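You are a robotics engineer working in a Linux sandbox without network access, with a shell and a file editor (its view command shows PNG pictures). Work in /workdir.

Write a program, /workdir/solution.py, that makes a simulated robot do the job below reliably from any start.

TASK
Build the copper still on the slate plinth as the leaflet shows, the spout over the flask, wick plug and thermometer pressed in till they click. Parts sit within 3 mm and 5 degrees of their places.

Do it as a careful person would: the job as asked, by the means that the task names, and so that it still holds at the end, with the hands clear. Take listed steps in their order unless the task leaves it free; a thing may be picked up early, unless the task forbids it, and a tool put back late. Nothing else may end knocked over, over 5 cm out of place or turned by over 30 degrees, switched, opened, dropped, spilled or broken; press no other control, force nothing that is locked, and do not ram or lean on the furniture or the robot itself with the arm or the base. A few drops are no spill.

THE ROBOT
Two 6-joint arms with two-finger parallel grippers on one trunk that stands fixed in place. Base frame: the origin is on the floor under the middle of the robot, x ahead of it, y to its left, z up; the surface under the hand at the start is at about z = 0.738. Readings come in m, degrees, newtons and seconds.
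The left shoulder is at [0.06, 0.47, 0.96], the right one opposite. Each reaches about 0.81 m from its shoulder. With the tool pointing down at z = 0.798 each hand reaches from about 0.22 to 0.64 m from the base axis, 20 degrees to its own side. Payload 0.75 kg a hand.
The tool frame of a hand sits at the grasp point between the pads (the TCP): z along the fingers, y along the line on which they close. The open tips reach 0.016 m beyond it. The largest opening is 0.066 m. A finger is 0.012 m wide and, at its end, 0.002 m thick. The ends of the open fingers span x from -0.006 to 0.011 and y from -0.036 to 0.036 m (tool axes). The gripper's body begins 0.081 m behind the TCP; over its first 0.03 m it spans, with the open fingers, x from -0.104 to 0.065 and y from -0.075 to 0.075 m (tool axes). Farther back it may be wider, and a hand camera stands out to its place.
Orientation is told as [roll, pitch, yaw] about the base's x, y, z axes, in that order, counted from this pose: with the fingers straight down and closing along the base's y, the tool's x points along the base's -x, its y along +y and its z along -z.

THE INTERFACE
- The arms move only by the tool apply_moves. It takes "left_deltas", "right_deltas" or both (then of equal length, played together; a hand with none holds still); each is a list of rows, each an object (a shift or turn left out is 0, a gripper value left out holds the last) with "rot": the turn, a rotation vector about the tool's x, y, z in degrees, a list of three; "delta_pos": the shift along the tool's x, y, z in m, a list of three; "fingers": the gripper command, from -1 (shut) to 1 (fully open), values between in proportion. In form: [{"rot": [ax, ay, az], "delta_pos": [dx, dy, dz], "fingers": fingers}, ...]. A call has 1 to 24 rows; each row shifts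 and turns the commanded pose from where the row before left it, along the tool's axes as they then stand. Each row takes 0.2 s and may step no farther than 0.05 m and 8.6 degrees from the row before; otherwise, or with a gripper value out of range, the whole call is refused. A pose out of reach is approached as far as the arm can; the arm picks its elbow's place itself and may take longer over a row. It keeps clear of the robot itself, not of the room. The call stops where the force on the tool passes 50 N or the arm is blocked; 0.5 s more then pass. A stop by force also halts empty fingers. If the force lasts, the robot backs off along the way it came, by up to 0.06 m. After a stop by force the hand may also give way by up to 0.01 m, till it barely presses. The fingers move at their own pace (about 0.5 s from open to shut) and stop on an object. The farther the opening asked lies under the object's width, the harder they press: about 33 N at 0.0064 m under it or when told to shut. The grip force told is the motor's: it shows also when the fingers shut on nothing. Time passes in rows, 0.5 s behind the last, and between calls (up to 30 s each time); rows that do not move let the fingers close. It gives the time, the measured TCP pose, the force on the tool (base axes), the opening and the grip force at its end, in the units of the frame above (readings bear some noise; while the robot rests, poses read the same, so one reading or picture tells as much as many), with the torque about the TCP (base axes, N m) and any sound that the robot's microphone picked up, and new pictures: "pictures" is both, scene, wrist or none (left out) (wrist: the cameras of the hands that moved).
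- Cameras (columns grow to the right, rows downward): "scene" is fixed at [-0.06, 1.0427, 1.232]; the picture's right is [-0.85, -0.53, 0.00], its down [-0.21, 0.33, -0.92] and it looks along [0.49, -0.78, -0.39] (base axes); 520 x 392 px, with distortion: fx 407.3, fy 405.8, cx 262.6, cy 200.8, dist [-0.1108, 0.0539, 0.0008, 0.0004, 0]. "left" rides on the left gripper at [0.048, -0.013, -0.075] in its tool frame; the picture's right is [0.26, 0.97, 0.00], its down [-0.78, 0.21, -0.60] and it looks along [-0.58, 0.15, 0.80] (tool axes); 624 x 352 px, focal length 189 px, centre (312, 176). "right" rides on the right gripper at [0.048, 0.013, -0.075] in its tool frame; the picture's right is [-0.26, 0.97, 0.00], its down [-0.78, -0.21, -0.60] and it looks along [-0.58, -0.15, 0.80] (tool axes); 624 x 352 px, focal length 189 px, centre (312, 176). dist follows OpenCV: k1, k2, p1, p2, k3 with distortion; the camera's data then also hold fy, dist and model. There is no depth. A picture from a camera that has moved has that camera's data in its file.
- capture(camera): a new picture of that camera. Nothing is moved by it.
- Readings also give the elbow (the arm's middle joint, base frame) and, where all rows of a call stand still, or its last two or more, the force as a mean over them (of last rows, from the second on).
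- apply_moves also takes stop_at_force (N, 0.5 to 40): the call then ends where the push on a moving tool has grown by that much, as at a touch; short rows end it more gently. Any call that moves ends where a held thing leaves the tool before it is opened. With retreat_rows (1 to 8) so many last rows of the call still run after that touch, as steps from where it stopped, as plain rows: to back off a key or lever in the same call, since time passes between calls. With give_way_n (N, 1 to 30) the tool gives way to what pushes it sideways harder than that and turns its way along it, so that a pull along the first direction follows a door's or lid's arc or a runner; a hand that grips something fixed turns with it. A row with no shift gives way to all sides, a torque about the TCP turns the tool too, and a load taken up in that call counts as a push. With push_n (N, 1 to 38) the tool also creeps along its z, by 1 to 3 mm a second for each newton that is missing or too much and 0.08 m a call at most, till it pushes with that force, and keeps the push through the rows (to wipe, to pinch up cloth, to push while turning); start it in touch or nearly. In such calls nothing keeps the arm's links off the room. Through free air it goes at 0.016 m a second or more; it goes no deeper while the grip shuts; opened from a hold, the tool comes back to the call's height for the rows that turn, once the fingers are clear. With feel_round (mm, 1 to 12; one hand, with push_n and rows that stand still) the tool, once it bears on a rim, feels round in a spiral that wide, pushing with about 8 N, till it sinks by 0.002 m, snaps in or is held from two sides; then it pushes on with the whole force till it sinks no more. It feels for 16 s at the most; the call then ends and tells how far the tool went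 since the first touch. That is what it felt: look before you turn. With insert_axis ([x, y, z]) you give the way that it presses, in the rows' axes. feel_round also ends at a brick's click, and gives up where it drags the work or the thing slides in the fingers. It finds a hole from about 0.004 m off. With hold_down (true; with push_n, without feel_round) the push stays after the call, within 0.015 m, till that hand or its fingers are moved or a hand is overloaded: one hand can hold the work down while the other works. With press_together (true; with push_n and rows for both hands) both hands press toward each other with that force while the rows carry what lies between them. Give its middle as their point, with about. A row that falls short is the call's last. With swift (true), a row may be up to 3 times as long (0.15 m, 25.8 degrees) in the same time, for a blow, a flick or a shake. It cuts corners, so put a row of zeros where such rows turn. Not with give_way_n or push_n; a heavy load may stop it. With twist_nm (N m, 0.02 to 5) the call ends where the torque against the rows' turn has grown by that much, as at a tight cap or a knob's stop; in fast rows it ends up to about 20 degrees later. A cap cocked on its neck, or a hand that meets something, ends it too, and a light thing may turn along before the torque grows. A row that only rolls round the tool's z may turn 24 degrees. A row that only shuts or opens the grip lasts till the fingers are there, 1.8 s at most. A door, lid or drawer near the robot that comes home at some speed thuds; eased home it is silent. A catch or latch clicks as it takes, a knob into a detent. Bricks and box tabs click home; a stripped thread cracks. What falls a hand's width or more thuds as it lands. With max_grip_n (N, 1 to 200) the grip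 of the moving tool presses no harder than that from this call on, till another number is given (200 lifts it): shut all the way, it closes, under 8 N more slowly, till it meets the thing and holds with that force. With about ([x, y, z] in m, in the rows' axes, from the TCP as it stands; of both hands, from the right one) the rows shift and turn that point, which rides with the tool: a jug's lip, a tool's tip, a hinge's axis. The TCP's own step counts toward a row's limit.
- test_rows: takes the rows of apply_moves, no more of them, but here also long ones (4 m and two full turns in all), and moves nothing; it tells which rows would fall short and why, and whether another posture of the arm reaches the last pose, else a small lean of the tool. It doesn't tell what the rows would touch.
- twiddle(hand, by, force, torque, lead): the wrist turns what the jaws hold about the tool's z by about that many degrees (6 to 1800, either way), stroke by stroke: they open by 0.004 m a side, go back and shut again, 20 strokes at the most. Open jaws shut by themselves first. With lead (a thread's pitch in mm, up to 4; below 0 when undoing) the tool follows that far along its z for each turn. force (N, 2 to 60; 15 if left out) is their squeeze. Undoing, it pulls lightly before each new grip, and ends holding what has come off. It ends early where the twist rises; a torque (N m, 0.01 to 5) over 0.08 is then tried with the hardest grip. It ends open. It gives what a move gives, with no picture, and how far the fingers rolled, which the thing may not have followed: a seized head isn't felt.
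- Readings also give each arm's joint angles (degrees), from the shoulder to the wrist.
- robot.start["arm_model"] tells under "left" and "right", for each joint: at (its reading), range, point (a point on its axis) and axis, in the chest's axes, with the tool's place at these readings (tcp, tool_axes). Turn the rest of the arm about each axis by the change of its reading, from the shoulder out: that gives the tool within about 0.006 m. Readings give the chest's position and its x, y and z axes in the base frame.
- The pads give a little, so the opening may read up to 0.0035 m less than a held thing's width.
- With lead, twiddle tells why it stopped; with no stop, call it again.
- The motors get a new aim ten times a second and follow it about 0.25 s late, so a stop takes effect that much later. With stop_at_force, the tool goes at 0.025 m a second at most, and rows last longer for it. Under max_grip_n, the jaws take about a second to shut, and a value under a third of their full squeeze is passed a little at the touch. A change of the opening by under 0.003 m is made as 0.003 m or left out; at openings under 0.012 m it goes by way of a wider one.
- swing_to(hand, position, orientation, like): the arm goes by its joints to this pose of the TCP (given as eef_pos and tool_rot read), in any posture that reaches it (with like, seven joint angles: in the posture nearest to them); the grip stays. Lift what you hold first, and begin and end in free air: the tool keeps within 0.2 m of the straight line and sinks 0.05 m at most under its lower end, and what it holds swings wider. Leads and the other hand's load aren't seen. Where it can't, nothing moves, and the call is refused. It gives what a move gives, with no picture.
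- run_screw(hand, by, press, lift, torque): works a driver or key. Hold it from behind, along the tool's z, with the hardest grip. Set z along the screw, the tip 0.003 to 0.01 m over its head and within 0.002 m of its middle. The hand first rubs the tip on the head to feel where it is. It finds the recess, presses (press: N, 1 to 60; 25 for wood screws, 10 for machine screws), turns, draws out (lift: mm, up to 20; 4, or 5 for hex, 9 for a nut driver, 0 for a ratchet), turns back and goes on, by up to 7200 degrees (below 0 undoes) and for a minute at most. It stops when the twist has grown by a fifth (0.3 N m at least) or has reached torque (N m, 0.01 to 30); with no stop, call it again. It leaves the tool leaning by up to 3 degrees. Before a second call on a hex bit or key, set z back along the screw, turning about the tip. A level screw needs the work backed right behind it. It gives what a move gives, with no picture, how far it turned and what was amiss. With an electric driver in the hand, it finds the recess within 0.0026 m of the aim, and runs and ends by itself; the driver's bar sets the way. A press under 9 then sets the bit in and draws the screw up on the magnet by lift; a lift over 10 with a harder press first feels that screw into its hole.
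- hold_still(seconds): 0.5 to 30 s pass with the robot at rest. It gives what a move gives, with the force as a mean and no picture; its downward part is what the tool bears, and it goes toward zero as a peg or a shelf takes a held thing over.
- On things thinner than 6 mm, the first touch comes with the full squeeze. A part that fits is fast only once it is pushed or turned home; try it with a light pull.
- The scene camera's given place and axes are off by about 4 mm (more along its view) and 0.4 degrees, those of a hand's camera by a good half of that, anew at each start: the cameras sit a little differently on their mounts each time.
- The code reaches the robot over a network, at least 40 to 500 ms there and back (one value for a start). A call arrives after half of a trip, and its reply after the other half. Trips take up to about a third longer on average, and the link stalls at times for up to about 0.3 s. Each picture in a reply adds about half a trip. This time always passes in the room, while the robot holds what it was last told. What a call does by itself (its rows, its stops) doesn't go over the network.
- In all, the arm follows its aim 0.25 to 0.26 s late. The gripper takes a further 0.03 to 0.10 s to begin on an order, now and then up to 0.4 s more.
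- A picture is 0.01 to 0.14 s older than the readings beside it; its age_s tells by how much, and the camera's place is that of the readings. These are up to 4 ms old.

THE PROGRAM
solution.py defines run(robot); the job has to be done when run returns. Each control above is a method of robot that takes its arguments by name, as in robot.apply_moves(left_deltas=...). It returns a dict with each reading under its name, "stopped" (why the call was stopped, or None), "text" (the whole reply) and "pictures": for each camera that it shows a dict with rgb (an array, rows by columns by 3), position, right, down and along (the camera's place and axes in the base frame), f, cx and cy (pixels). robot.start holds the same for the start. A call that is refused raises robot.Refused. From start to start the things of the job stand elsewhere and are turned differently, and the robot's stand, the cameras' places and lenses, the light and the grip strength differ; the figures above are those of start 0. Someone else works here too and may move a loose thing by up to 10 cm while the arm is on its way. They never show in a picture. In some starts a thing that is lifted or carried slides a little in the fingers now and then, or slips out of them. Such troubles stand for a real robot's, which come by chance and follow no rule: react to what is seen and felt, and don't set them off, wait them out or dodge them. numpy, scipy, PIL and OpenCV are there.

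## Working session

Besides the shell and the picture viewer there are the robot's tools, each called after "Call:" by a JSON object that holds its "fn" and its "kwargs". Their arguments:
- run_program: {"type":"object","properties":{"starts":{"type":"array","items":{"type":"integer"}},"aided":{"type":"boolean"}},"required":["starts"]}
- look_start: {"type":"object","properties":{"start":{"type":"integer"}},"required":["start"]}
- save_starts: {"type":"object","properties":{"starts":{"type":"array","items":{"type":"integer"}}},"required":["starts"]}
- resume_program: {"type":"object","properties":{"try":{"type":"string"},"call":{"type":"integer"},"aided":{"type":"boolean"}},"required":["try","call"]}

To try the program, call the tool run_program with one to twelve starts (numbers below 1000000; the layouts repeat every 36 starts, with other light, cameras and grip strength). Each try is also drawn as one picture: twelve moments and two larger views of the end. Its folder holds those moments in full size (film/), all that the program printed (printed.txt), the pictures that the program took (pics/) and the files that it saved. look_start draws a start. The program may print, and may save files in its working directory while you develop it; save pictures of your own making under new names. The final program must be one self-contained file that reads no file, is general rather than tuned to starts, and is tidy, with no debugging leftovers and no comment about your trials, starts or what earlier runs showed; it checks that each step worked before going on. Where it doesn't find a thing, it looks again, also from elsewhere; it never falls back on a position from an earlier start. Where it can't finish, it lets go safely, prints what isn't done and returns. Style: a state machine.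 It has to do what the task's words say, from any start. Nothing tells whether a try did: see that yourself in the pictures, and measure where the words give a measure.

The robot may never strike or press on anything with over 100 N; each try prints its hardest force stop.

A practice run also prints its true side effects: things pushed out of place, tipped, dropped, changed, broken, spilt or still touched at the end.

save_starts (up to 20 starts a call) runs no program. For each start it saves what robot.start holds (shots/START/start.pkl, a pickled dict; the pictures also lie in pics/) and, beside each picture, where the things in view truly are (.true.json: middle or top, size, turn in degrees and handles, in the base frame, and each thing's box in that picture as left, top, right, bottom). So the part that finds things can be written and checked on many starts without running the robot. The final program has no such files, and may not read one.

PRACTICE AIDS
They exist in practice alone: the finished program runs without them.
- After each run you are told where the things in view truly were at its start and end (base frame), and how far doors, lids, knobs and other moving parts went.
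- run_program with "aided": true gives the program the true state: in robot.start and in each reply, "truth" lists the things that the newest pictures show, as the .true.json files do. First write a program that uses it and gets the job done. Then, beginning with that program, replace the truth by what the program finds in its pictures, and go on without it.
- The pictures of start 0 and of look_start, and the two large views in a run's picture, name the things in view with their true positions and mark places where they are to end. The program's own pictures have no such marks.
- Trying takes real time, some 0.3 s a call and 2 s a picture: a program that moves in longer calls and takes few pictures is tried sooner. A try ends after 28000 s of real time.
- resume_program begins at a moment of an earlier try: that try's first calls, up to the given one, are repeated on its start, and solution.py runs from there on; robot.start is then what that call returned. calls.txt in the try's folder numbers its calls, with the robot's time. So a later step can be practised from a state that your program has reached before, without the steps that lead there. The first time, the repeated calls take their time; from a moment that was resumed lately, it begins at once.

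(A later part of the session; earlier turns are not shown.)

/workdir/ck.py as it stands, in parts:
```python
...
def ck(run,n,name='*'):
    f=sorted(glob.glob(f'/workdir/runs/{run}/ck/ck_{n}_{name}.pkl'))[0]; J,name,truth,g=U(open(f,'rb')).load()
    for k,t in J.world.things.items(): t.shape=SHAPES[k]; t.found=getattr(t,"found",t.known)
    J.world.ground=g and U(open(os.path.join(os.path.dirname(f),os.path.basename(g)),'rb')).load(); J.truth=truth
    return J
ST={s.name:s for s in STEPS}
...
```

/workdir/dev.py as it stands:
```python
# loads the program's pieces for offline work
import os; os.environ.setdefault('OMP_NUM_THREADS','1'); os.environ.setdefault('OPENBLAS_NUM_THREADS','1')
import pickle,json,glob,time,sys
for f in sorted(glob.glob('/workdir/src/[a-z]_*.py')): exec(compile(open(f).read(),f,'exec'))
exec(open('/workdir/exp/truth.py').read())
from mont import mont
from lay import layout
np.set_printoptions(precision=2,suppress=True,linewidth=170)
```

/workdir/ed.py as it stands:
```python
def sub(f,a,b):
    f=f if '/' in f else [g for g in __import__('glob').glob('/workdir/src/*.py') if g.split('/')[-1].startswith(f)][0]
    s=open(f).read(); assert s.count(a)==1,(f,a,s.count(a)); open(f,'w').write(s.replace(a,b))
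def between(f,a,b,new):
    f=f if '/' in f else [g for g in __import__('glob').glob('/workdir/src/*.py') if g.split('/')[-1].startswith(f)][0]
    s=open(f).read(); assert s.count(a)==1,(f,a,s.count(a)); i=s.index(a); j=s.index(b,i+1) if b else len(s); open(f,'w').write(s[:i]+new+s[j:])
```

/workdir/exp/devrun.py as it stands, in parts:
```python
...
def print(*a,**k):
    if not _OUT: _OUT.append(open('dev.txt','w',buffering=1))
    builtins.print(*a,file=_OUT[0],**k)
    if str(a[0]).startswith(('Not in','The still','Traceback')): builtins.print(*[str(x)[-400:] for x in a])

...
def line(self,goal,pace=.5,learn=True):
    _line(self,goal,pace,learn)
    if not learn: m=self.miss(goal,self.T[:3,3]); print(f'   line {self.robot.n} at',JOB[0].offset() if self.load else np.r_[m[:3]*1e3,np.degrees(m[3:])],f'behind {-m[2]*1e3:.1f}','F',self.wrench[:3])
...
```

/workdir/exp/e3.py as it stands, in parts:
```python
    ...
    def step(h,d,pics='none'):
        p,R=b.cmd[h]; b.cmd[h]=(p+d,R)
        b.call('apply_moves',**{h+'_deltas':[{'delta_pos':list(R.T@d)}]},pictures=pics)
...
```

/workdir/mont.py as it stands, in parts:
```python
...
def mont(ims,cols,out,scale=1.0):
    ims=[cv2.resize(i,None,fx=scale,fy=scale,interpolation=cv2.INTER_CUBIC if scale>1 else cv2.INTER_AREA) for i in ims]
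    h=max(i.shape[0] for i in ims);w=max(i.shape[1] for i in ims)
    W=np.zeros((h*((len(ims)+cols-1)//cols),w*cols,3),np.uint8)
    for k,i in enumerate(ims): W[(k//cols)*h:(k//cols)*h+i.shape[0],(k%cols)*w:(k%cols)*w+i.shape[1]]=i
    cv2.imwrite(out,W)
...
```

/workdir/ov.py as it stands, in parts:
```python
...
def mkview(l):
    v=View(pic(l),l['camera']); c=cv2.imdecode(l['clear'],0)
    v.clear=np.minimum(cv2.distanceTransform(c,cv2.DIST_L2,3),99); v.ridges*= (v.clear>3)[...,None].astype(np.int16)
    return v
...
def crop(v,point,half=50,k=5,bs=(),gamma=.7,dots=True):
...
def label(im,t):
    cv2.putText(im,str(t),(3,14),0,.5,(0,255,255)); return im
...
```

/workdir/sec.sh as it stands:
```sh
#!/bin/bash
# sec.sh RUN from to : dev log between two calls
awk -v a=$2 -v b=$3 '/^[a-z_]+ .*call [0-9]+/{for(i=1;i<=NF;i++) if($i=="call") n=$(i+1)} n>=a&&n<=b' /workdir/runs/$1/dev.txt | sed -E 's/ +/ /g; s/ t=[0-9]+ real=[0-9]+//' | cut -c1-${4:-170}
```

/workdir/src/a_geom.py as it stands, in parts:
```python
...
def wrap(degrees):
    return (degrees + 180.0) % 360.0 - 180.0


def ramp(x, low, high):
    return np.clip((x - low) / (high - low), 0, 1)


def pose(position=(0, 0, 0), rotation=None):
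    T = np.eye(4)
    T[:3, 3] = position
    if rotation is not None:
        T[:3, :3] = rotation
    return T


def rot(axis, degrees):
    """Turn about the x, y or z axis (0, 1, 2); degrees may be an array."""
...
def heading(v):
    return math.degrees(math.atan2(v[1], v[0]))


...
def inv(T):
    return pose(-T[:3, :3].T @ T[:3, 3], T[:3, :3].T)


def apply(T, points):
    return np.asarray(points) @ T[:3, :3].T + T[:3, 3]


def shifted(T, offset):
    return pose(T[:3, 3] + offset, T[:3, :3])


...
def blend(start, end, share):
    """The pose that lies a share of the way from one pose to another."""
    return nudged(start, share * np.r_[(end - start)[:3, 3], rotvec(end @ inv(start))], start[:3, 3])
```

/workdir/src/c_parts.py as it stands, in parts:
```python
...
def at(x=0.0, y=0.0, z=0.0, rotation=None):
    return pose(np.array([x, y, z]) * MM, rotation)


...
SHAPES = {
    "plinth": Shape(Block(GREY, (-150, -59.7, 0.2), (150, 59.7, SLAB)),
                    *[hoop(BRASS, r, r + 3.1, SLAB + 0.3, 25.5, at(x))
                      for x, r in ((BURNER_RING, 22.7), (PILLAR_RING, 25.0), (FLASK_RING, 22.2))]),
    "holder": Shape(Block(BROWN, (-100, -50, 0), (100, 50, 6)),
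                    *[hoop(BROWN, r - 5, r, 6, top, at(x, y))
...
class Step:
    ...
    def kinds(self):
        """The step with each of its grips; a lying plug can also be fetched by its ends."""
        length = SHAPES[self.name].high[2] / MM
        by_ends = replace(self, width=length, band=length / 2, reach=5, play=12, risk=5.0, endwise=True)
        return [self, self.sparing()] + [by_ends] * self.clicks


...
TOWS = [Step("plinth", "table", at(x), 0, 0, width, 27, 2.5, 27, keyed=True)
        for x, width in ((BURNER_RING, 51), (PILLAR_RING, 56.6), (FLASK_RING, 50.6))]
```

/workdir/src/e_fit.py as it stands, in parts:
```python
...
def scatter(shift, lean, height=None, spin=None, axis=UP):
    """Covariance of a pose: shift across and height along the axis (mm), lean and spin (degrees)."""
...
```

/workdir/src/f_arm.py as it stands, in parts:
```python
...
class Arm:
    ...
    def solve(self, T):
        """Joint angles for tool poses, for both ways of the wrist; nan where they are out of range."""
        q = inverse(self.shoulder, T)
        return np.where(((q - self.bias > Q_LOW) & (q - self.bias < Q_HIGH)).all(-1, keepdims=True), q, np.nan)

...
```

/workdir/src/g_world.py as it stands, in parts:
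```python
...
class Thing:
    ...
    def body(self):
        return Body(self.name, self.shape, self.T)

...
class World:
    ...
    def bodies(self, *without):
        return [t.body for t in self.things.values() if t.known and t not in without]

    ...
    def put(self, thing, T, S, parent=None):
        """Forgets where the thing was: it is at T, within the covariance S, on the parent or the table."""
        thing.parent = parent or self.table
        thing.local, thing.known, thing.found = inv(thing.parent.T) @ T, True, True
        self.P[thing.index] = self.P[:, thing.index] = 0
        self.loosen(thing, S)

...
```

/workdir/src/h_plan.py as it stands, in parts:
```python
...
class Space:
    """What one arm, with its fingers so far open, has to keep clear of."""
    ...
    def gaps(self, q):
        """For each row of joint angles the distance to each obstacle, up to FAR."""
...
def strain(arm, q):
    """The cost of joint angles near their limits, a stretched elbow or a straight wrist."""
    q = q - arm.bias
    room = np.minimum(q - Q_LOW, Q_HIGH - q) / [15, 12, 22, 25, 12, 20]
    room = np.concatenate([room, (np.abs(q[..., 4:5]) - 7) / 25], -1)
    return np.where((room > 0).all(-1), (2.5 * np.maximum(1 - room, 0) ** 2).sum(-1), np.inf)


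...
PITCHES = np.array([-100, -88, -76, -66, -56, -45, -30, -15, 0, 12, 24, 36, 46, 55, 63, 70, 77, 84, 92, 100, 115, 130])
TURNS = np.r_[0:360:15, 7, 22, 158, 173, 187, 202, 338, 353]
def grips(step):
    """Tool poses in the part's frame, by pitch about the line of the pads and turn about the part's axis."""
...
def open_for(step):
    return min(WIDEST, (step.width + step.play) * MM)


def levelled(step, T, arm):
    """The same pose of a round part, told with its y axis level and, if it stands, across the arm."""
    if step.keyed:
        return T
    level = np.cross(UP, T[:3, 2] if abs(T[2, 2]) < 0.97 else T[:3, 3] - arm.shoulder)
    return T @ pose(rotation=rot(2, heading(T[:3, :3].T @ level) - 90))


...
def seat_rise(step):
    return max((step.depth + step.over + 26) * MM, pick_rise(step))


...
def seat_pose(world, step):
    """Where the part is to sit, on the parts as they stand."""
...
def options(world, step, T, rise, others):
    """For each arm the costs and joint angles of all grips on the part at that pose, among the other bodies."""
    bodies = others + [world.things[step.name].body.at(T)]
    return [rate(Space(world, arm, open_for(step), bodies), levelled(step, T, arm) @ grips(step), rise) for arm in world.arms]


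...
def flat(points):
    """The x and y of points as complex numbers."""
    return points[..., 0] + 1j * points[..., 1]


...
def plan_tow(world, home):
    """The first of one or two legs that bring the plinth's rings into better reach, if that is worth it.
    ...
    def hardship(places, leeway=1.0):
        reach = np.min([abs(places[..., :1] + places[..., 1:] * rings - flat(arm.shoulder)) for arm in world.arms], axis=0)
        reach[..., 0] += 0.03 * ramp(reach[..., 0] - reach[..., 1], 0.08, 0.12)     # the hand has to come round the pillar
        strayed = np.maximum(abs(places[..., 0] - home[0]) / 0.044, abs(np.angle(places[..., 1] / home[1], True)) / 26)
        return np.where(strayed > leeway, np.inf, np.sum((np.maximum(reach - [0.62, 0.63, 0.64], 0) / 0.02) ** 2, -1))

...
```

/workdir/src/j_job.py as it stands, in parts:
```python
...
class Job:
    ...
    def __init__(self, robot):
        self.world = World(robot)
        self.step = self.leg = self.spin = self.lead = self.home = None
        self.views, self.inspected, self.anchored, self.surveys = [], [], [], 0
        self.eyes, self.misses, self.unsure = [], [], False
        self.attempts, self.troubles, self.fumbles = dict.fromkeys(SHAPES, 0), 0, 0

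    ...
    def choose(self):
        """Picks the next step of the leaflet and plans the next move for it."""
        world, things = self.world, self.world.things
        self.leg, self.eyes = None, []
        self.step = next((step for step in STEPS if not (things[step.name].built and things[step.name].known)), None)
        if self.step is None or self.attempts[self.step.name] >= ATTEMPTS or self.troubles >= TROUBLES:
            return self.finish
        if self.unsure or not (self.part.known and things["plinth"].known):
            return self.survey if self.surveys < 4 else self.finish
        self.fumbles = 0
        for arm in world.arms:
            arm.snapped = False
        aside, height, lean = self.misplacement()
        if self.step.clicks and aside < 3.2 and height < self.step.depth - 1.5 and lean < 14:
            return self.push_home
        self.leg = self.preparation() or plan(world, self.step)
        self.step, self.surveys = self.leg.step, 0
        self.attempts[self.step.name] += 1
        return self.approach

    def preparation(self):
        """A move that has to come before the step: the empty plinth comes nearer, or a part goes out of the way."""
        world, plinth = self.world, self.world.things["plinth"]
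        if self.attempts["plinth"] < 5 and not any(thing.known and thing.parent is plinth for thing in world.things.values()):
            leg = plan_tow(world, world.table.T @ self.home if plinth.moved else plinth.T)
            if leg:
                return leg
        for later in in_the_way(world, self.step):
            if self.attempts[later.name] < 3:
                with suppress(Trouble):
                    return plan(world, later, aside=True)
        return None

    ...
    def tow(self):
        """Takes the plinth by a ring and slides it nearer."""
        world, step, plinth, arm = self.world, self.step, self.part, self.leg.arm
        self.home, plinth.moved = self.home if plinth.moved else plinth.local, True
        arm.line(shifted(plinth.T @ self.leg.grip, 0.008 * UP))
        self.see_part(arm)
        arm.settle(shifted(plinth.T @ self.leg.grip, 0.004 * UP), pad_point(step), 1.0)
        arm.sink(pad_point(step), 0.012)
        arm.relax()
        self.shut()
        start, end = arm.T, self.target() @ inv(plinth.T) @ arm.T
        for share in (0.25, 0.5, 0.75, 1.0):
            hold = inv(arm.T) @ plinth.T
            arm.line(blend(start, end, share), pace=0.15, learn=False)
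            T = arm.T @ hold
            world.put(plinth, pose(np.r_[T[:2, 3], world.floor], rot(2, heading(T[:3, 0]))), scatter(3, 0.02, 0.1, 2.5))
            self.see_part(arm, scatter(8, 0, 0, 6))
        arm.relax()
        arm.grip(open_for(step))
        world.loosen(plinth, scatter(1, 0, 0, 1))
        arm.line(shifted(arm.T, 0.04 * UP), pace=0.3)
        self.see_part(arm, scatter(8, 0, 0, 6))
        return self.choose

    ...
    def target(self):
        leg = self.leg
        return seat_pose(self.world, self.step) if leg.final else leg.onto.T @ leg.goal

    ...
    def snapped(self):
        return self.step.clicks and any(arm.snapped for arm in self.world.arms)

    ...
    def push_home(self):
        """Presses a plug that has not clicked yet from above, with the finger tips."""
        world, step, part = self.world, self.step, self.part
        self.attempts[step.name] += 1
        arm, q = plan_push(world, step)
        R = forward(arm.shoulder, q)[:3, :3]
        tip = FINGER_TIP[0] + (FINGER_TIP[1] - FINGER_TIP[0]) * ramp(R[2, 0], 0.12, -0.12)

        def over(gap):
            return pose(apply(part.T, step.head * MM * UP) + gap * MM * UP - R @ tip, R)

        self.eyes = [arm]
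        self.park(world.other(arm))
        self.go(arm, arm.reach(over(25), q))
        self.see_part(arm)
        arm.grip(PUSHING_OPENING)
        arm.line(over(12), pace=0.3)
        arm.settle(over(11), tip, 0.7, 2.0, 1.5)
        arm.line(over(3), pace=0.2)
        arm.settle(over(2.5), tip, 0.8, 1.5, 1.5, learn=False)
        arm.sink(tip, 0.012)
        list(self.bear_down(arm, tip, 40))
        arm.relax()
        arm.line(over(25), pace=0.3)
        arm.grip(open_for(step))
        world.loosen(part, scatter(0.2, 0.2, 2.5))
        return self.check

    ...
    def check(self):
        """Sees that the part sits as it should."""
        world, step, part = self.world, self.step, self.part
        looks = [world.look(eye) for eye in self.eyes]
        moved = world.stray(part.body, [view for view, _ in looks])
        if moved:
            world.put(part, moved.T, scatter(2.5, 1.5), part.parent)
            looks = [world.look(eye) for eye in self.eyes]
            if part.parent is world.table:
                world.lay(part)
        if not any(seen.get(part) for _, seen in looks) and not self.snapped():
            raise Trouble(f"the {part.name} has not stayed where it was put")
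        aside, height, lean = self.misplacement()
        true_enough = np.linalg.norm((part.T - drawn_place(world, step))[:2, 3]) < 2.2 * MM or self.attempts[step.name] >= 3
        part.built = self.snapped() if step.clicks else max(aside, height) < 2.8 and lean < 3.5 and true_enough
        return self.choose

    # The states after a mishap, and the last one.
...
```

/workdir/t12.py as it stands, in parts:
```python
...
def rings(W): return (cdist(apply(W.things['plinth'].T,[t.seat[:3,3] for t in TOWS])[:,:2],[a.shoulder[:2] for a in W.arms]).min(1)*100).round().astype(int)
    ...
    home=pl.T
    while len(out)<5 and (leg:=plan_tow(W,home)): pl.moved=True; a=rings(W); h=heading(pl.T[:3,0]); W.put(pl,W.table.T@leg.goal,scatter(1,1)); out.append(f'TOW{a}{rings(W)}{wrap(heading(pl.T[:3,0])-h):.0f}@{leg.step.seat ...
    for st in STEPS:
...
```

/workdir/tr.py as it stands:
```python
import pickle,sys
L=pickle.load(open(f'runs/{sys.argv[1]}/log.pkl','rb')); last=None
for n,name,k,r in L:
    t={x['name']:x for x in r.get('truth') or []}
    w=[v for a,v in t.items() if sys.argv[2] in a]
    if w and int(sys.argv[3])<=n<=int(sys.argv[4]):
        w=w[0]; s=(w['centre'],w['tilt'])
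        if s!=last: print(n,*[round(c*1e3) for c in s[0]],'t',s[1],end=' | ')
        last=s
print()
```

```bash
cd /workdir && cat > e.py <<'E'
from ed import *
sub('j_','''        self.attempts, self.troubles, self.fumbles = dict.fromkeys(SHAPES, 0), 0, 0''','''        self.attempts, self.troubles, self.fumbles, self.pushes = dict.fromkeys(SHAPES, 0), 0, 0, 0''')
sub('j_','''        self.fumbles = 0
''','''        self.fumbles = self.pushes = 0
''')
sub('j_','''        """Presses a plug that has not clicked yet from above, with the finger tips."""''','''        """Presses a plug from above with the finger tips, till it has clicked and sits flat."""''')
sub('j_','''        self.attempts[step.name] += 1
        arm, q = plan_push''','''        self.attempts[step.name] += 1
        self.pushes += 1
        arm, q = plan_push''')
sub('j_','''lean < 3.5 and true_enough
        return self.choose''','''lean < 3.5 and true_enough
        pushes = 3 if lean > 3.5 else step.name == "wick"       # the wick can click in askew by too little to be seen
        return self.push_home if self.snapped() and self.pushes < pushes else self.choose''')
E
python e.py; cat t16.py ck.py; ./sec.sh 029_start93 59 212 150 | grep "^approach\|^choose"; python tr.py 029_start93 plinth 0 400
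```

```text
from t12 import *
from ck import ck,ST
def why(W,st,T,rise):
    th=W.things[st.name]; bs=W.bodies(th)+[th.body.at(T)]; o=[]
    for arm in W.arms:
        sp=Space(W,arm,open_for(st),bs); names=['floor','platf','ground']+[b.name for b in bs]; tools=levelled(st,T,arm)@grips(st)
        c,_=rate(sp,tools,rise)
        if np.isfinite(c).any():
            f=np.isfinite(c).any(2)
            o.append(arm.hand[0]+f'ok{c.min():.0f}:'+(','.join(map(str,PITCHES[f.any(1)])) if not st.keyed else ' '.join(f'{p}{sorted(TURNS[r].tolist())}'.replace(' ','') for p,r in zip(PITCHES,f) if r.any() and p>=0))); continue
        q=arm.solve(tools); k=np.isfinite(strain(arm,q))
        if not k.any(): o.append(arm.hand[0]+('-' if not np.isfinite(q).all(-1).any() else 'strain')); continue
        g=sp.gaps(q[k]); i=g.min(1).argmax(); o.append(f'{arm.hand[0]}{k.sum()}:{names[g[i].argmin()]}{g[i].min()*1e3:.0f}')
    return ' '.join(o)
def diag(W,st):
    st=st.sparing()
    return f'{st.name} {W.things[st.name].T[:3,3]} PICK {why(W,st,W.things[st.name].T,pick_rise(st))}\n  PLACE {why(W,st,seat_pose(W,st),seat_rise(st))}'
if __name__=='__main__':
  for a in sys.argv[1:]:
    if 'start' in a:
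        J=ck(*a.split(':')); st=next(s for s in STEPS if not J.world.things[s.name].built); print(a,diag(J.world,st)); continue
    s,ns=a.split(':'); W=mk(int(s)); pl=W.things['plinth']; leg=plan_tow(W,pl.T)
    if leg: W.put(pl,W.table.T@leg.goal,scatter(1,1))
    for st in STEPS:
        if st.name[:4] in ns.split(','): print(s,'leaflet' in W.ground.L,diag(W,st))
        W.put(W.things[st.name],seat_pose(W,st),scatter(1,1))
from ov import *
import types
class U(pickle.Unpickler):
    def find_class(s,m,n): return globals()[n] if n in('Job','World','Arm','Thing','Step','Leg','Ground','Body','Shape','Lathe','Block') else super().find_class(m,n)
def ck(run,n,name='*'):
    f=sorted(glob.glob(f'/workdir/runs/{run}/ck/ck_{n}_{name}.pkl'))[0]; J,name,truth,g=U(open(f,'rb')).load()
    for k,t in J.world.things.items(): t.shape=SHAPES[k]; t.found=getattr(t,"found",t.known)
    J.world.ground=g and U(open(os.path.join(os.path.dirname(f),os.path.basename(g)),'rb')).load(); J.truth=truth
    return J
ST={s.name:s for s in STEPS}
def gmap(W):
    G=W.ground; im=np.dstack([G.room*0,np.minimum(G.room*4000,120),G.height*850]).astype(np.uint8)
    for b in W.bodies():
        c=np.round((apply(b.T,b.shape.points)-G.origin)/CELL).astype(int); im[c[:,0],c[:,1]]=255,200,200
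    return im[::-1,::-1].copy()
if __name__=='__main__':
    mont([label(gmap(ck(*a.split(':')).world),a) for a in sys.argv[1:]],3,'v/o.png',1.4)
choose call 59
approach plinth call 59 right onto=table risk=0 cost=2.2 q=[34. 62. 44. 2. 50. -5.]
choose plinth call 85
approach plinth call 85 right onto=table risk=0 cost=0.8 q=[34. 60. 46. -0. 74. -3.]
choose plinth call 112
approach plinth call 112 right onto=table risk=0 cost=1.5 q=[36. 53. 63. -2. 40. 4.]
choose plinth call 135
approach plinth call 135 right onto=table risk=0 cost=0.7 q=[34. 59. 47. -0. 74. -1.]
choose plinth call 161
approach plinth call 161 right onto=table risk=0 cost=1.5 q=[36. 52. 64. 2. 40. -5.]
choose plinth call 184
approach burner call 184 left onto=table risk=0 cost=10.7 q=[-57. 31. 109. 0. 40. 7.]
choose burner call 212
approach burner call 212 right onto=plinth risk=0 cost=9.1 q=[ 53. 50. 89. 84. 46. -127.]
1 632 -80 754 t 0 | 71 633 -80 754 t 0 | 74 633 -82 754 t 0 | 75 632 -82 754 t 0 | 76 631 -87 754 t 0 | 78 627 -93 754 t 0 | 80 626 -99 754 t 0 | 101 622 -98 754 t 0 | 103 613 -96 754 t 0 | 105 605 -95 754 t 0 | 107 598 -93 754 t 0 | 124 602 -92 754 t 0 | 126 608 -94 754 t 0 | 128 614 -96 754 t 0 | 130 624 -100 754 t 0 | 150 620 -99 754 t 0 | 152 612 -97 754 t 0 | 154 604 -96 754 t 0 | 156 596 -96 754 t 0 | 173 596 -97 754 t 0 | 261 597 -97 754 t 0 | 
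```

```bash
cd /workdir && python t16.py 029_start93:375:choose; cat > z.py <<'E'
from t16 import *
for n in (59,85,112,135,161,184,375):
    J=ck('029_start93',n,'choose'); W=J.world; pl=W.things['plinth']
    print(n,pl.T[:2,3]*1e3,round(heading(pl.T[:3,0]),1),rings(W),cdist(apply(pl.T,[t.seat[:3,3] for t in TOWS])[:1,:2],[a.shoulder[:2] for a in W.arms])*1e3)
print([a.bias for a in W.arms],W.floor)
st=ST['wick']
for k in st.kinds()[:2]:
  for arm in W.arms:
    T=seat_pose(W,k); th=W.things['wick']; bs=W.bodies(th)+[th.body.at(T)]
    sp=Space(W,arm,open_for(k),bs); names=['floor','platf','sh','ground']+[b.name for b in bs]; tools=levelled(k,T,arm)@grips(k)
    q=arm.solve(tools); ok=np.isfinite(strain(arm,q)); idx=np.argwhere(ok)
    if len(idx):
        g=sp.gaps(q[ok])
        for i in np.argsort(-g.min(1))[:4]: print(k.risk,arm.hand,PITCHES[idx[i][0]],TURNS[idx[i][1]],names[g[i].argmin()],round(g[i].min()*1e3,1),q[ok][i].round())
E
python z.py
```

```text
029_start93:375:choose wick [ 0.41 -0.05  0.74] PICK lok2:-100,100,115,130 rok1:-100,-88,-76,-66,84,92,100,115,130
  PLACE l- r77:stove-5
59 [637.89 -74.03] -156.5 [78 67 59] [[833.03 783.28]]
85 [630.8  -93.09] -149.7 [77 65 58] [[830.36 767.82]]
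112 [602.19 -87.97] -161.5 [74 63 56] [[820.64 744.09]]
135 [628.51 -94.68] -151.7 [76 65 57] [[832.2  764.87]]
161 [600.49 -90.51] -162.7 [74 63 56] [[822.45 740.88]]
184 [600.53 -90.48] -162.5 [74 63 56] [[822.34 741.08]]
375 [601.57 -91.31] -162.5 [74 63 56] [[820.68 741.6 ]]
[array([-0.31,  0.78, -0.22,  3.29,  0.4 , -0.66]), array([ 0.3 , -0.11, -0.17,  0.52, -1.61,  0.21])] 0.734892200407654
0.0 right -45 187 pillar -5.2 [ 31.  68.  36.  12.  32. 164.]
0.0 right 55 345 pillar -13.0 [  37.   66.   45.  133.  -22. -124.]
0.0 right 55 345 pillar -13.0 [ 37.  66.  45. -47.  22.  56.]
0.0 right 55 0 pillar -14.4 [33. 64. 50. -0. 11.  0.]
4.0 right -45 187 pillar -5.1 [ 31.  68.  37.  12.  31. 163.]
4.0 right 55 345 pillar -13.6 [ 37.  66.  46. -47.  22.  57.]
4.0 right 55 345 pillar -13.6 [  37.   66.   46.  133.  -22. -123.]
4.0 right 55 0 pillar -14.5 [33. 63. 50. -0. 11.  0.]
```

```bash
cd /workdir && cat > z.py <<'E'
from t16 import *
for run,ns in (('029_start93',(59,85,112,135,161,184)),('029_start75',(58,91,117)),('029_start78',(59,85,113))):
  for n,m in zip(ns,ns[1:]):
    J=ck(run,n,'approach'); W=J.world; pl=W.things['plinth']; G=J.target(); K=ck(run,m,'choose'); E=K.world.things['plinth'].T; r=J.step.seat[:3,3]
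    print(n,round(r[0]*1e3),'ring plan',(apply(G,r)-apply(pl.T,r))[:2]*1e3,'got',(apply(E,r)-apply(pl.T,r))[:2]*1e3,'turn plan %.1f got %.1f'%(wrap(heading(G[:3,0])-heading(pl.T[:3,0])),wrap(heading(E[:3,0])-heading(pl.T[:3,0]))))
E
python z.py; ./sec.sh 029_start93 59 135 150 | grep "line"
```

```text
59 35 ring plan [ -0. -40.] got [ -5.22 -22.76] turn plan 8.0 got 6.8
85 108 ring plan [-45.  30.] got [-37.81  25.39] turn plan -14.5 got -11.8
112 35 ring plan [ 40. -30.] got [ 28.7 -12.2] turn plan 9.6 got 9.8
135 108 ring plan [-40.  25.] got [-36.03  23.21] turn plan -12.3 got -11.0
161 35 ring plan [ 10. -20.] got [ 0.08 -0.1 ] turn plan 5.0 got 0.2
58 35 ring plan [ -5. -50.] got [ -7.22 -40.74] turn plan -10.9 got -12.6
91 -85 ring plan [-30.  40.] got [-23.91  36.17] turn plan -12.0 got -13.1
59 -85 ring plan [-25. -45.] got [-21.3  -40.38] turn plan 14.3 got 15.0
85 35 ring plan [-15.  45.] got [-18.27  37.65] turn plan 10.6 got 9.5
 line 74 at [ 0.5 -7.8 -0.1 -1. 0.3 1. ] behind 0.1 F [8.3 7.2 4.1]
 line 76 at [ 2.2 -11.1 -0.1 -1.3 0.4 0.5] behind 0.1 F [8.2 8.2 2.9]
 line 78 at [ 5.1 -13. -0.2 -0.9 0.5 -0.6] behind 0.2 F [8. 7.9 2.5]
 line 80 at [ 6.7 -16.2 0.1 -0.7 0.3 -0.6] behind -0.1 F [7.8 8.4 2.6]
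 line 101 at [-4.5 2.8 0.4 0.2 0.2 -1.1] behind -0.4 F [10.1 6.5 -2.4]
 line 103 at [-4.5 2.4 0.1 0. 0.2 -0.7] behind -0.1 F [10.1 5.8 -1.4]
 line 105 at [-4.7 3.9 -0.1 -0. 0.1 -0.8] behind 0.1 F [ 6.5 3.2 -4.1]
 line 107 at [-6.8 4.4 0.2 -0.2 0.3 -0.6] behind -0.2 F [10.1 5.5 -1.8]
 line 124 at [ 5.3 -6.9 -0.4 -1. -0.3 0.7] behind 0.4 F [-10.4 -4.3 8.8]
 line 126 at [ 8.2 -12.1 -0.9 -1.1 -0.7 0.7] behind 0.9 F [-9.1 -3.8 4.8]
 line 128 at [ 11.2 -15.5 -0.9 -1.2 -0.6 0.3] behind 0.9 F [-8.8 -1.5 4.8]
 line 130 at [ 10.9 -17.9 -1. -0.8 -0.6 -0.3] behind 1.0 F [-9. -2.1 4.7]
```

```bash
cd /workdir && cat > z.py <<'E'
from t16 import *
J=ck('029_start93',375,'choose'); W=J.world; pl=W.things['plinth']; arm=W.arms[1]; st=ST['wick']
for t in W.things.values(): t.known=t.name in('plinth','burner','pillar','flask','wick')
W.ground=None
print('angle',*range(0,61,6))
for reach in (.68,.70,.71,.72,.73,.74,.75,.76):
    o=[]
    for a in range(0,61,6):
        b=arm.shoulder[:2]+reach*np.array([math.cos(.6),math.sin(.6)]); T=pose([*b,W.floor],rot(2,math.degrees(.6)+180-a))@at(85)
        W.put(pl,T,scatter(1,1))
        c=min(options(W,k,seat_pose(W,k),seat_rise(k),W.bodies(W.things['wick']))[1][0].min()+k.risk for k in st.kinds()[:2])
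        o.append('%4.1f'%c)
    k=ST['stove']; print(reach,*o,'stove %.1f'%min(options(W,k,seat_pose(W,k),seat_rise(k),W.bodies())[1][0].min() for k in k.kinds()),flush=True)
E
python z.py
```

```text
angle 0 6 12 18 24 30 36 42 48 54 60
0.68  1.3  1.6  1.4  1.3  1.3  1.3  1.3  1.3  1.3  1.3  1.3 stove 1.1
0.7  2.4  3.0  2.9  2.2  2.0  1.7  1.6  1.6  1.6  1.6  1.6 stove 1.2
0.71  3.3  3.4  inf  3.8  2.9  2.3  2.0  1.8  1.7  1.7  1.7 stove 1.3
0.72  3.8  4.4  inf  inf  3.8  3.1  2.6  2.2  2.1  2.1  2.1 stove 1.5
0.73  5.0  inf  inf  inf  inf  4.3  3.4  3.2  2.9  2.8  2.7 stove 1.8
0.74  inf  inf  inf  inf  inf  inf  4.6  4.1  3.8  3.8  3.8 stove 2.6
0.75  inf  inf  inf  inf  inf  inf  inf  5.4  4.9  4.9  4.9 stove 3.3
0.76  inf  inf  inf  inf  inf  inf  inf  inf  8.5  7.4  7.4 stove 4.4
```

```bash
cd /workdir && cat > e.py <<'E'
from ed import *
sub('h_','0.03 * ramp(reach[..., 0] - reach[..., 1], 0.08, 0.12) ','0.04 * ramp(reach[..., 0] - reach[..., 1], 0.085, 0.12)')
sub('j_','self.attempts["plinth"] < 5','self.attempts["plinth"] < 7')
sub('j_','''        start, end = arm.T, self.target() @ inv(plinth.T) @ arm.T
        for share in (0.25, 0.5, 0.75, 1.0):
            hold = inv(arm.T) @ plinth.T
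            arm.line(blend(start, end, share), pace=0.15, learn=False)
''','''        start, end, lag = arm.T, self.target() @ inv(plinth.T) @ arm.T, np.zeros(3)
        for share in (0.25, 0.5, 0.75, 0.95, 1.0):
            hold, goal = inv(arm.T) @ plinth.T, blend(start, end, share)
            arm.line(shifted(goal, lag), pace=0.15, learn=False)
            lag = np.clip(lag + (goal - arm.T)[:3, 3] * [1, 1, 0], -0.022, 0.022)
''')
E
python e.py; sed -i 's/len(out)<5/len(out)<7/' t12.py; (python t12.py 21 19 > o1.txt & python t12.py 32 6 > o2.txt; wait; cat o1.txt o2.txt); cat > z.py <<'E'
from t16 import *
J=ck('029_start93',59,'choose'); W=J.world; pl=W.things['plinth']; home=pl.T
for i in range(7):
    leg=plan_tow(W,home)
    if not leg: break
    pl.moved=True; W.put(pl,W.table.T@leg.goal,scatter(1,1)); print(round(leg.step.seat[0,3]*1e3),pl.T[:2,3]*1e3,round(heading(pl.T[:3,0])),rings(W))
E
python z.py
```

```text
21 TOW[78 66 59][73 62 55]-1@108R12(1) TOW[73 62 55][73 62 56]-15@-85R46(10) TOW[73 62 56][72 62 57]-10@108R0(1) wick:R92(10)R46(7) pipe:R55(6)y0.7 65s
19 TOW[58 70 77][55 66 74]-8@35R36(3) TOW[55 66 74][54 65 72]-15@-85R0(1) wick:Re-174(11)R55(5) pipe:R12(2)y0.3 29s
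32 TOW[73 63 57][68 60 55]-15@-85R46(9) pipe:R-45(5)y0.5 29s
6 TOW[62 72 78][62 70 76]14@-85L24(1) TOW[62 70 76][60 67 71]12@35L36(4) pipe:R55(7)y0.7 61s
108 [596.39 -83.18] -162 [74 63 56]
35 [640.15 -89.98] -156 [78 66 59]
108 [613.61 -93.8 ] -161 [75 63 56]
108 [604.36 -67.97] 178 [74 65 60]
35 [ 633.94 -111.01] -171 [76 64 58]
108 [ 605.31 -100.38] 179 [73 63 57]
```

```bash
cd /workdir && sed -i 's/self.attempts\["plinth"\] < 7/self.attempts["plinth"] < ATTEMPTS/' src/j_job.py; ./sec.sh 029_start75 838 956 210 | grep -v "^ travel\|^choose\|^check\|^release" | sed -E 's/ 0\.[0-9]s//; s/err vs dome//' | head -75
```

```text
align pipe call 839
 look 842 l pipe(0.39,178,2) pipe(0.43,174,4) dome(0.63,101,0) |  [ 0.6 -0.5 0.4] tilt 0.3/[1]
 settle 3x [-0.3 -0.8 0.1] [-0. -0. -0.1]
 look 847 r pipe(0.44,192,1) pipe(0.46,198,1) dome(0.53,127,1) |  [ 0.6 -0.1 1.1] tilt 0.1/[1]
 look 848 l pipe(0.41,191,3) pipe(0.43,193,1) dome(0.57,105,0) |  [ 0.5 -0.3 0.9] tilt 0.1/[1]
insert pipe call 848
 look 851 r pipe(0.4,188,1) pipe(0.44,191,1) dome(0.59,119,0) |  [-0.2 -0.7 1.1] tilt 0.9/[1]
 look 852 l pipe(0.43,188,4) pipe(0.43,195,1) dome(0.61,97,0) |  [-0.4 -1.1 1. ] tilt 1.1/[1]
 settle 7x [-0.1 -0.6 -2.4] [ 0.1 -0.3 0.4]
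 sink 863 True 0.1,0.6,18.6(F-1.8) 0.7,0.7,12.0(o-0.12 F0.6) 0.6,0.9,11.1(o0.03 F2.3) 1.0,1.1,10.7(o0.27 F4.3) 1.4,1.5,9.6(o0.52 F4.6)
retry pipe call 863
 look 865 r pipe(0.4,198,7) pipe(0.47,200,1) dome(0.52,125,1) |  [0.4 1. 0.1] tilt 0.3/[0]
 look 866 l pipe(0.43,193,2) pipe(0.44,197,1) dome(0.6,99,0) |  [0.1 0.7 0.3] tilt 0.2/[0]
insert pipe call 866
 look 869 r pipe(0.39,185,3) pipe(0.46,186,1) dome(0.54,121,1) |  [-0. -0. 0.6] tilt 0.2/[1]
 look 870 l pipe(0.41,196,2) pipe(0.43,188,1) dome(0.59,100,0) |  [-0.2 -0.1 0.5] tilt 0.2/[1]
 settle 8x [-0.2 0.6 0.4] [0. 0.2 0. ]
 sink 882 False 0.2,-0.6,15.7(F-0.5) -0.5,0.1,12.7(o0.16 F-0.2) -0.3,-0.2,10.2(o0.20 F0.8) 1.1,0.7,10.1(o0.36 F3.4) 2.0,1.9,9.1(o0.11 F2.2)
retry pipe call 882
 look 884 r pipe(0.42,194,8) pipe(0.44,197,1) dome(0.51,121,1) |  [ 0.9 0.4 -0.1] tilt 0.2/[1]
 look 885 l pipe(0.41,198,1) pipe(0.43,198,0) dome(0.58,107,0) |  [0.8 0.4 0.1] tilt 0.3/[1]
insert pipe call 885
 look 888 r pipe(0.41,197,3) pipe(0.44,199,1) dome(0.47,127,0) |  [ 0.6 -0.1 1. ] tilt 0.6/[1]
 look 889 l pipe(0.41,189,2) pipe(0.43,199,1) dome(0.58,105,0) |  [ 0.5 -0.1 0.9] tilt 0.6/[1]
 settle 7x [-0.5 -0.5 0.6] [ 0. -0.2 0.2]
 sink 900 True 0.5,0.5,15.6(F0.5) 0.4,0.1,13.4(o0.28 F0.0) 0.9,1.0,10.4(o0.38 F-1.2) 0.7,0.8,10.4(o0.66 F0.4) 2.0,1.4,10.0(o0.88 F2.1)
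retry pipe call 900
 look 902 r pipe(0.46,200,5) pipe(0.46,196,1) dome(0.51,126,1) |  [ 1. 0.7 -0.5] tilt 0.2/[1]
 look 903 l pipe(0.41,192,3) pipe(0.45,198,1) dome(0.59,108,0) |  [ 0.9 0.7 -0.2] tilt 0.4/[1]
insert pipe call 903
 look 906 r pipe(0.46,202,2) pipe(0.46,197,1) dome(0.49,123,1) |  [1.3 1.1 0.7] tilt 0.4/[1]
 look 907 l pipe(0.43,193,2) pipe(0.43,198,0) dome(0.58,107,0) |  [1.3 1.2 0.7] tilt 0.5/[1]
 settle 4x [-0.1 0.4 0.1] [-0. 0.1 -0.1]
 sink 914 True -0.3,-0.4,16.0(F-1.3) 0.2,-0.2,15.5(o0.27 F-0.7) -0.9,-0.1,11.7(o0.15 F-1.5) -0.5,0.1,10.1(o0.53 F1.3)
retry pipe call 914
 look 916 r pipe(0.42,202,1) pipe(0.43,192,0) dome(0.52,127,0) |  [1.1 0.8 0.7] tilt 0.1/[1]
 look 917 l pipe(0.43,192,1) pipe(0.4,182,1) dome(0.58,106,0) |  [1. 0.8 0.8] tilt 0.2/[1]
insert pipe call 917
 look 920 r pipe(0.45,206,1) pipe(0.46,199,1) dome(0.49,125,1) |  [0.5 0. 0.3] tilt 0.1/[1]
 look 921 l pipe(0.4,189,1) pipe(0.4,198,1) dome(0.58,105,0) |  [0.5 0.1 0.2] tilt 0.1/[2]
 settle 1x [ 0.3 -0.1 -1.7] [-0. -0.2 0.1]
 sink 926 True 0.1,-0.7,17.9(F1.3) 0.8,-1.2,15.3(o0.18 F0.9) 0.9,-1.8,11.4(o-0.31 F-0.5) 2.0,-0.9,10.3(o0.16 F3.2) 2.3,-0.8,10.0(o0.54 F5.7)
retry pipe call 926
 look 928 r pipe(0.49,200,1) pipe(0.48,203,0) dome(0.49,129,0) |  [ 1. -0.5 0.3] tilt 0.4/[1]
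 look 929 l pipe(0.39,196,1) pipe(0.39,188,1) dome(0.58,107,0) |  [ 0.8 -0.6 0.5] tilt 0.5/[1]
insert pipe call 929
 look 932 r pipe(0.44,199,1) pipe(0.41,205,1) dome(0.46,124,0) |  [ 1.1 -0.1 0.1] tilt 0.3/[2]
 look 933 l pipe(0.43,196,1) pipe(0.42,200,1) dome(0.59,108,0) |  [ 1.1 -0. 0.2] tilt 0.2/[2]
 settle 6x [ 0. -0.2 -0.5] [ 0.2 -0.4 -0.2]
 sink 942 False -0.1,-0.3,16.8(F0.3) -0.6,0.1,11.9(o-0.11 F-0.2) -0.5,0.3,9.5(o0.28 F1.4) -1.0,-0.6,5.7(o-0.02 F-0.6)
lower pipe call 942
 look 943 r pipe(0.38,182,2) pipe(0.43,181,0) dome(0.59,105,0) |  [-1. -1. 1.9] tilt 2.0/[3]
 look 944 l pipe(0.43,171,1) pipe(0.46,174,1) dome(0.64,97,1) |  [-0.7 -0.7 1.6] tilt 2.0/[3]
 settle 7x [-0.5 -0. 1. ] [ 0.6 -0.9 -0.5]
 sink 951 False -0.3,0.9,1.1(F-1.3)
 look 955 r pipe(0.56,232,5) dome(0.53,84,1) |  [ 0.5 -0.4 -0. ] tilt 0.1/[0]
 look 956 l pipe(0.52,181,2) dome(0.67,89,0) |  [ 0.4 -0.7 0. ] tilt 0.2/[0]
 true seat pipe [0] [-1. 0.1 0. ] pl [ 0.8 -1. 0.5] est [ 0.6 -1. 1.7]
approach thermometer call 956 right onto=pipe risk=0 cost=1.9 q=[ 7. 41. 95. -18. 70. -25.]
 look 962 r ther(0.63,67,3) ther(0.62,67,0) | err vs plin [0.8 0.2 0.4] tilt 0.1/[0]
```

```bash
cd /workdir && cat > z.py <<'E'
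from ov import *
ims=[]
for run,n,p,h,k in (('025_start73',908,(.11,0,.03),95,4),('029_start75',933,(.06,0,.04),95,4),('029_start75',932,(.08,0,.04),95,4),('029_start75',955,(.08,0,.04),95,4)):
    l=pickle.load(open(f'runs/{run}/looks/{n:04d}.pkl','rb')); v=mkview(l); bs=bodies(l); T=l['bodies']['pipe']
    ims.append(label(crop(v,apply(T,p),h,k,bs),n))
mont(ims,2,'v/o.png')
E
python z.py
```

```text
(no output)
```

View /workdir/v/o.png

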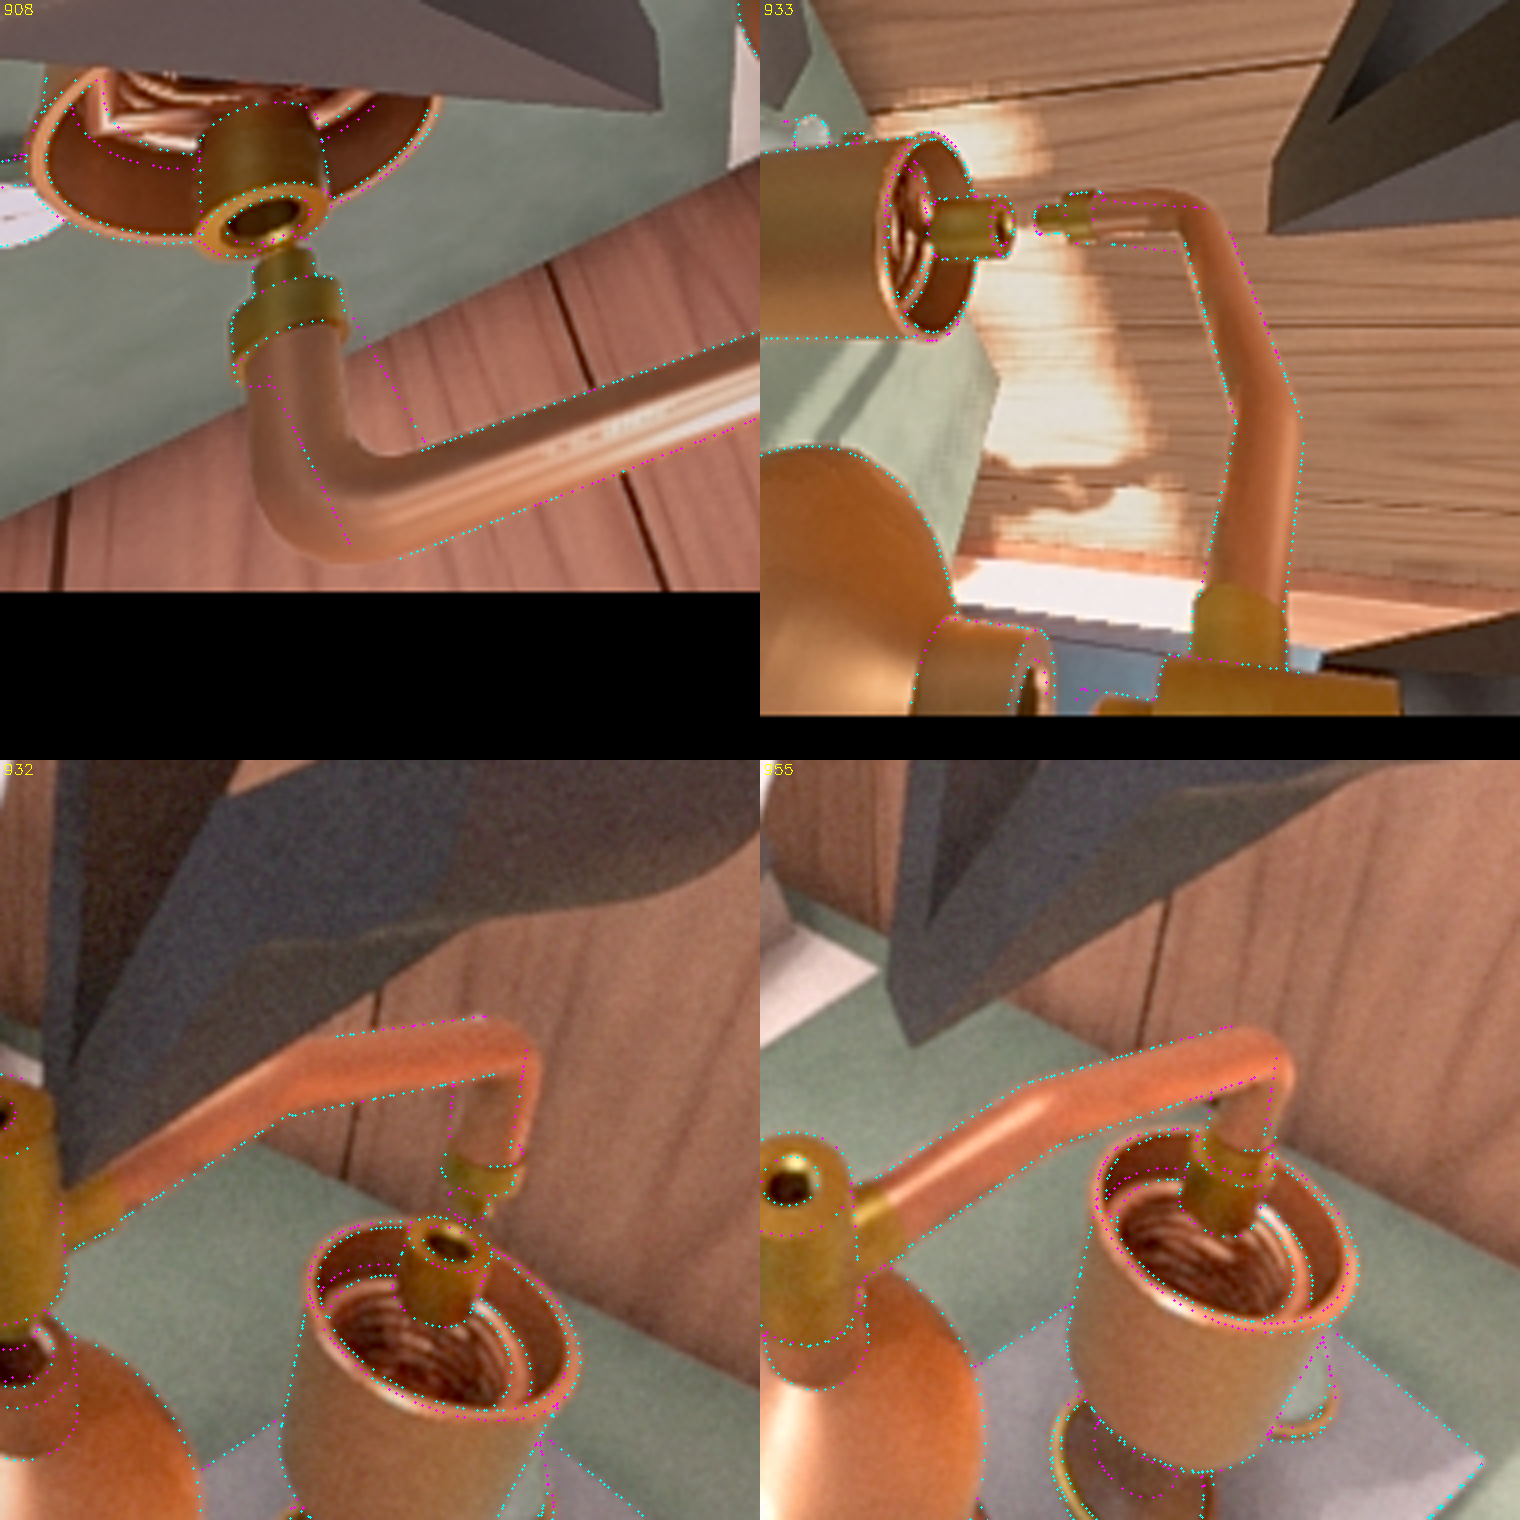

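```bash
cd /workdir && cat s4.py; grep -n "^def rod" -A10 src/b_solids.py
```

```text
from sf import *
IDX='cache/lookidx.pkl'
def index():
    old=pickle.load(open(IDX,'rb')) if os.path.exists(IDX) else {}
    n0=len(old)
    for f in sorted(glob.glob('runs/019*/looks/*.pkl')+glob.glob('runs/0[2-9]*/looks/*.pkl')):
        if f not in old:
            l=pickle.load(open(f,'rb')); old[f]={k:l[k] for k in('camera','bodies','state','step','hand','n')}
    if len(old)>n0: pickle.dump(old,open(IDX,'wb'))
    return old
def pick(name,n=70,maxd=.24,point=None,mincount=40):
    I=index(); c=[]
    for f,l in I.items():
        if name not in l['bodies']: continue
        T=l['bodies'][name]; mid=SHAPES[name].middle if point is None else point; m=apply(inv(l['camera'])@T,mid); d=np.linalg.norm(m)
        if d>maxd or m[2]<.03 or abs(m[0]/m[2])>1.3 or abs(m[1]/m[2])>.75: continue
        e=apply(inv(T),l['camera'][:3,3])-mid
        c.append((f,np.r_[math.asin(e[2]/d)*3,math.log(d)*1.5,hash(f.split('/')[1])%97/400,(e[:2]/d if name in KEYED else [])]))
    X=np.array([x for _,x in c]); D=np.full(len(X),9.); out=[]
    while len(out)<n and D.max()>0:
        i=int(np.argmax(D)); l=pickle.load(open(c[i][0],'rb')); v=mkview(l); T=l['bodies'][name]; bs=[b for b in bodies(l) if b.name!=name]; D[i]=0
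        if len(Edges(v,Body(name,SHAPES[name],T),bs))<mincount: continue
        D=np.minimum(D,np.linalg.norm(X-X[i],axis=1)); out.append([v,T.copy(),bs,T.copy(),(c[i][0].split('/')[1][-2:],l['n'])])
    out.sort(key=lambda w: unit(apply(inv(w[1]),w[0].camera[:3,3])-SHAPES[name].middle)[2])
    return out
X=dict(
burner="Shape(Lathe(BRASS,[(0,0),({r=21},0),({r},{a=19}),({b=18},{c=23}),({n=9.5},{d=24}),({n},28),({e=7.2},28),({h=5.8},{g=26.8}),({h},16),(0,16)]))",
plinth="Shape(Block(GREY,(-150,-{w=59.8},{z=0.5}),(150,{w},SLAB)),*[Lathe(BRASS,[(r,SLAB),(r+{t=4},SLAB),(r+{t},{a=26}),(r+{b=3},{h=27}),(r+{c=1.2},{h}),(r,{d=25.5}),(r,SLAB)],at(x)) for x,r in ((-85,{r1=22.3}),(35,{r2=25.3}),({x=107.8},{r3=22.3}))])",
wick="Shape(Lathe(BRASS,[(0,0),({a=3.8},0),({s=5.4},{b=1.2}),({s},{c=8.3}),(9.5,{c}),(9.5,{d=17.4}),({e=8},{f=18.6}),(0,{f})]),Lathe(WHITE,[(0,{f}),({w=3.1},{f}),({w},{g=25}),({k=2.2},26),(0,26)]),spacing=1.5)",
flask="Shape(Lathe(GREY,[(0,0),*curve(({a=20.3},0),({b=21.1},7),({c=20.8},15),({d=16.2},29),({e=11.8},43),({f=11.3},52),({g=12.4},62)),(0,62)]))",
pillar="Shape(Lathe(BROWN,[(0,0),({a=24.1},0),({a},{b=8.4}),({c=13.6},{d=20}),({c},{e=61.5}),(26,{f=70.2}),(26,82),({g=21.2},82),({g},{h=73.8}),(0,{h})]))",
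stove="Shape(hoop(BLACK,{a=27.3},{b=30.1},0,{c=10.6}),hoop(BLACK,{d=27},30,{e=44.8},58),hoop(BLACK,27.7,29.4,{c},{e},rims=False,limbs=False))",
boiler="Shape(Lathe(BROWN,[(0,0),({a=25.4},0),({a},{b=7.5}),*curve(({c=32.1},{b}),({d=40.3},19),({e=42},32),({f=36.2},50),({g=26.3},{h=60.3}),pieces=3),({g},80),({i=24.5},80),({i},{j=59.7}),({k=19.2},{j}),({k},10),(0,10)]))",
sieve="Shape(Lathe(BRASS,[(0,0),(22.5,0),(22.5,{a=2.2}),({b=2.5},{a}),({b},{c=23.3}),({d=6},{c}),({d},{e=35}),(0,{e})]),spacing=2)",
column="Shape(Lathe(BROWN,[({a=20.4},0),({b=22.6},0),({b},{c=9.8}),({d=26},{c}),({d},50),({e=24},50),({e},{f=11}),({a},{f}),({a},0)]))",
dome="Shape(Lathe(BROWN,[(0,0),({a=22.8},0),({a},{b=9.9}),*curve(({c=26.5},{b}),({d=30},23.5),({e=25.3},36),({f=15.1},45),({g=9},{h=50.1}),pieces=3),({g},{j=64}),({i=5.7},{j}),({i},50),(0,50)]))",
coil="Shape(hoop(BROWN,{a=21.8},{b=26},0,{c=57}),Lathe(BRASS,[(0,{d=74}),({e=8.9},{d}),({e},94),({f=5.7},94),({f},80),(0,80)]))",
thermometer="Shape(Lathe(GREY,[(0,0),({a=2.9},0),({a},{b=15}),(16,{b}),(16,{c=25}),({d=15.1},{e=26.7}),(0,{e})]),Lathe(WHITE,[(0,26),(14,26),(14,{e}+.1),(0,{e}+.1)],rims=False,limbs=False),spacing=2)",
)
if __name__=='__main__':
    for name in sys.argv[1:]:
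        V=pick(name,point=np.array([-.085,0,.025]) if name=='plinth' else None)
        print(name,'now %.3f'%np.mean([m.support for m in (fit(v,Body(name,SHAPES[name],T),scatter(1.5,1),bs) for v,T,bs,_,_ in V) if m and m.support>.25]))
        sh,p=fitshape(name,X[name],V); print(show(X[name],p)); sheet(name,sh,V,f'v/s_{name}.png',n=8,both=True,px=330,**(dict(point=np.array([-.085,0,.025]),span=.027) if name=='plinth' else {}))
140:def rod(colour, radius, a, b, rims=False):
141-    """A cylinder between two points (mm)."""
142-    a, b = np.array(a, float), np.array(b, float)
143-    length = np.linalg.norm(b - a)
144-    return Lathe(colour, [(0, 0), (radius, 0), (radius, length), (0, length)],
145-                 pose(a * MM, turn_between(UP, b - a)), rims)
146-
147-
148-class Shape:
149-    """A rigid thing made of several solids, with its foot at z = 0."""
150-
```

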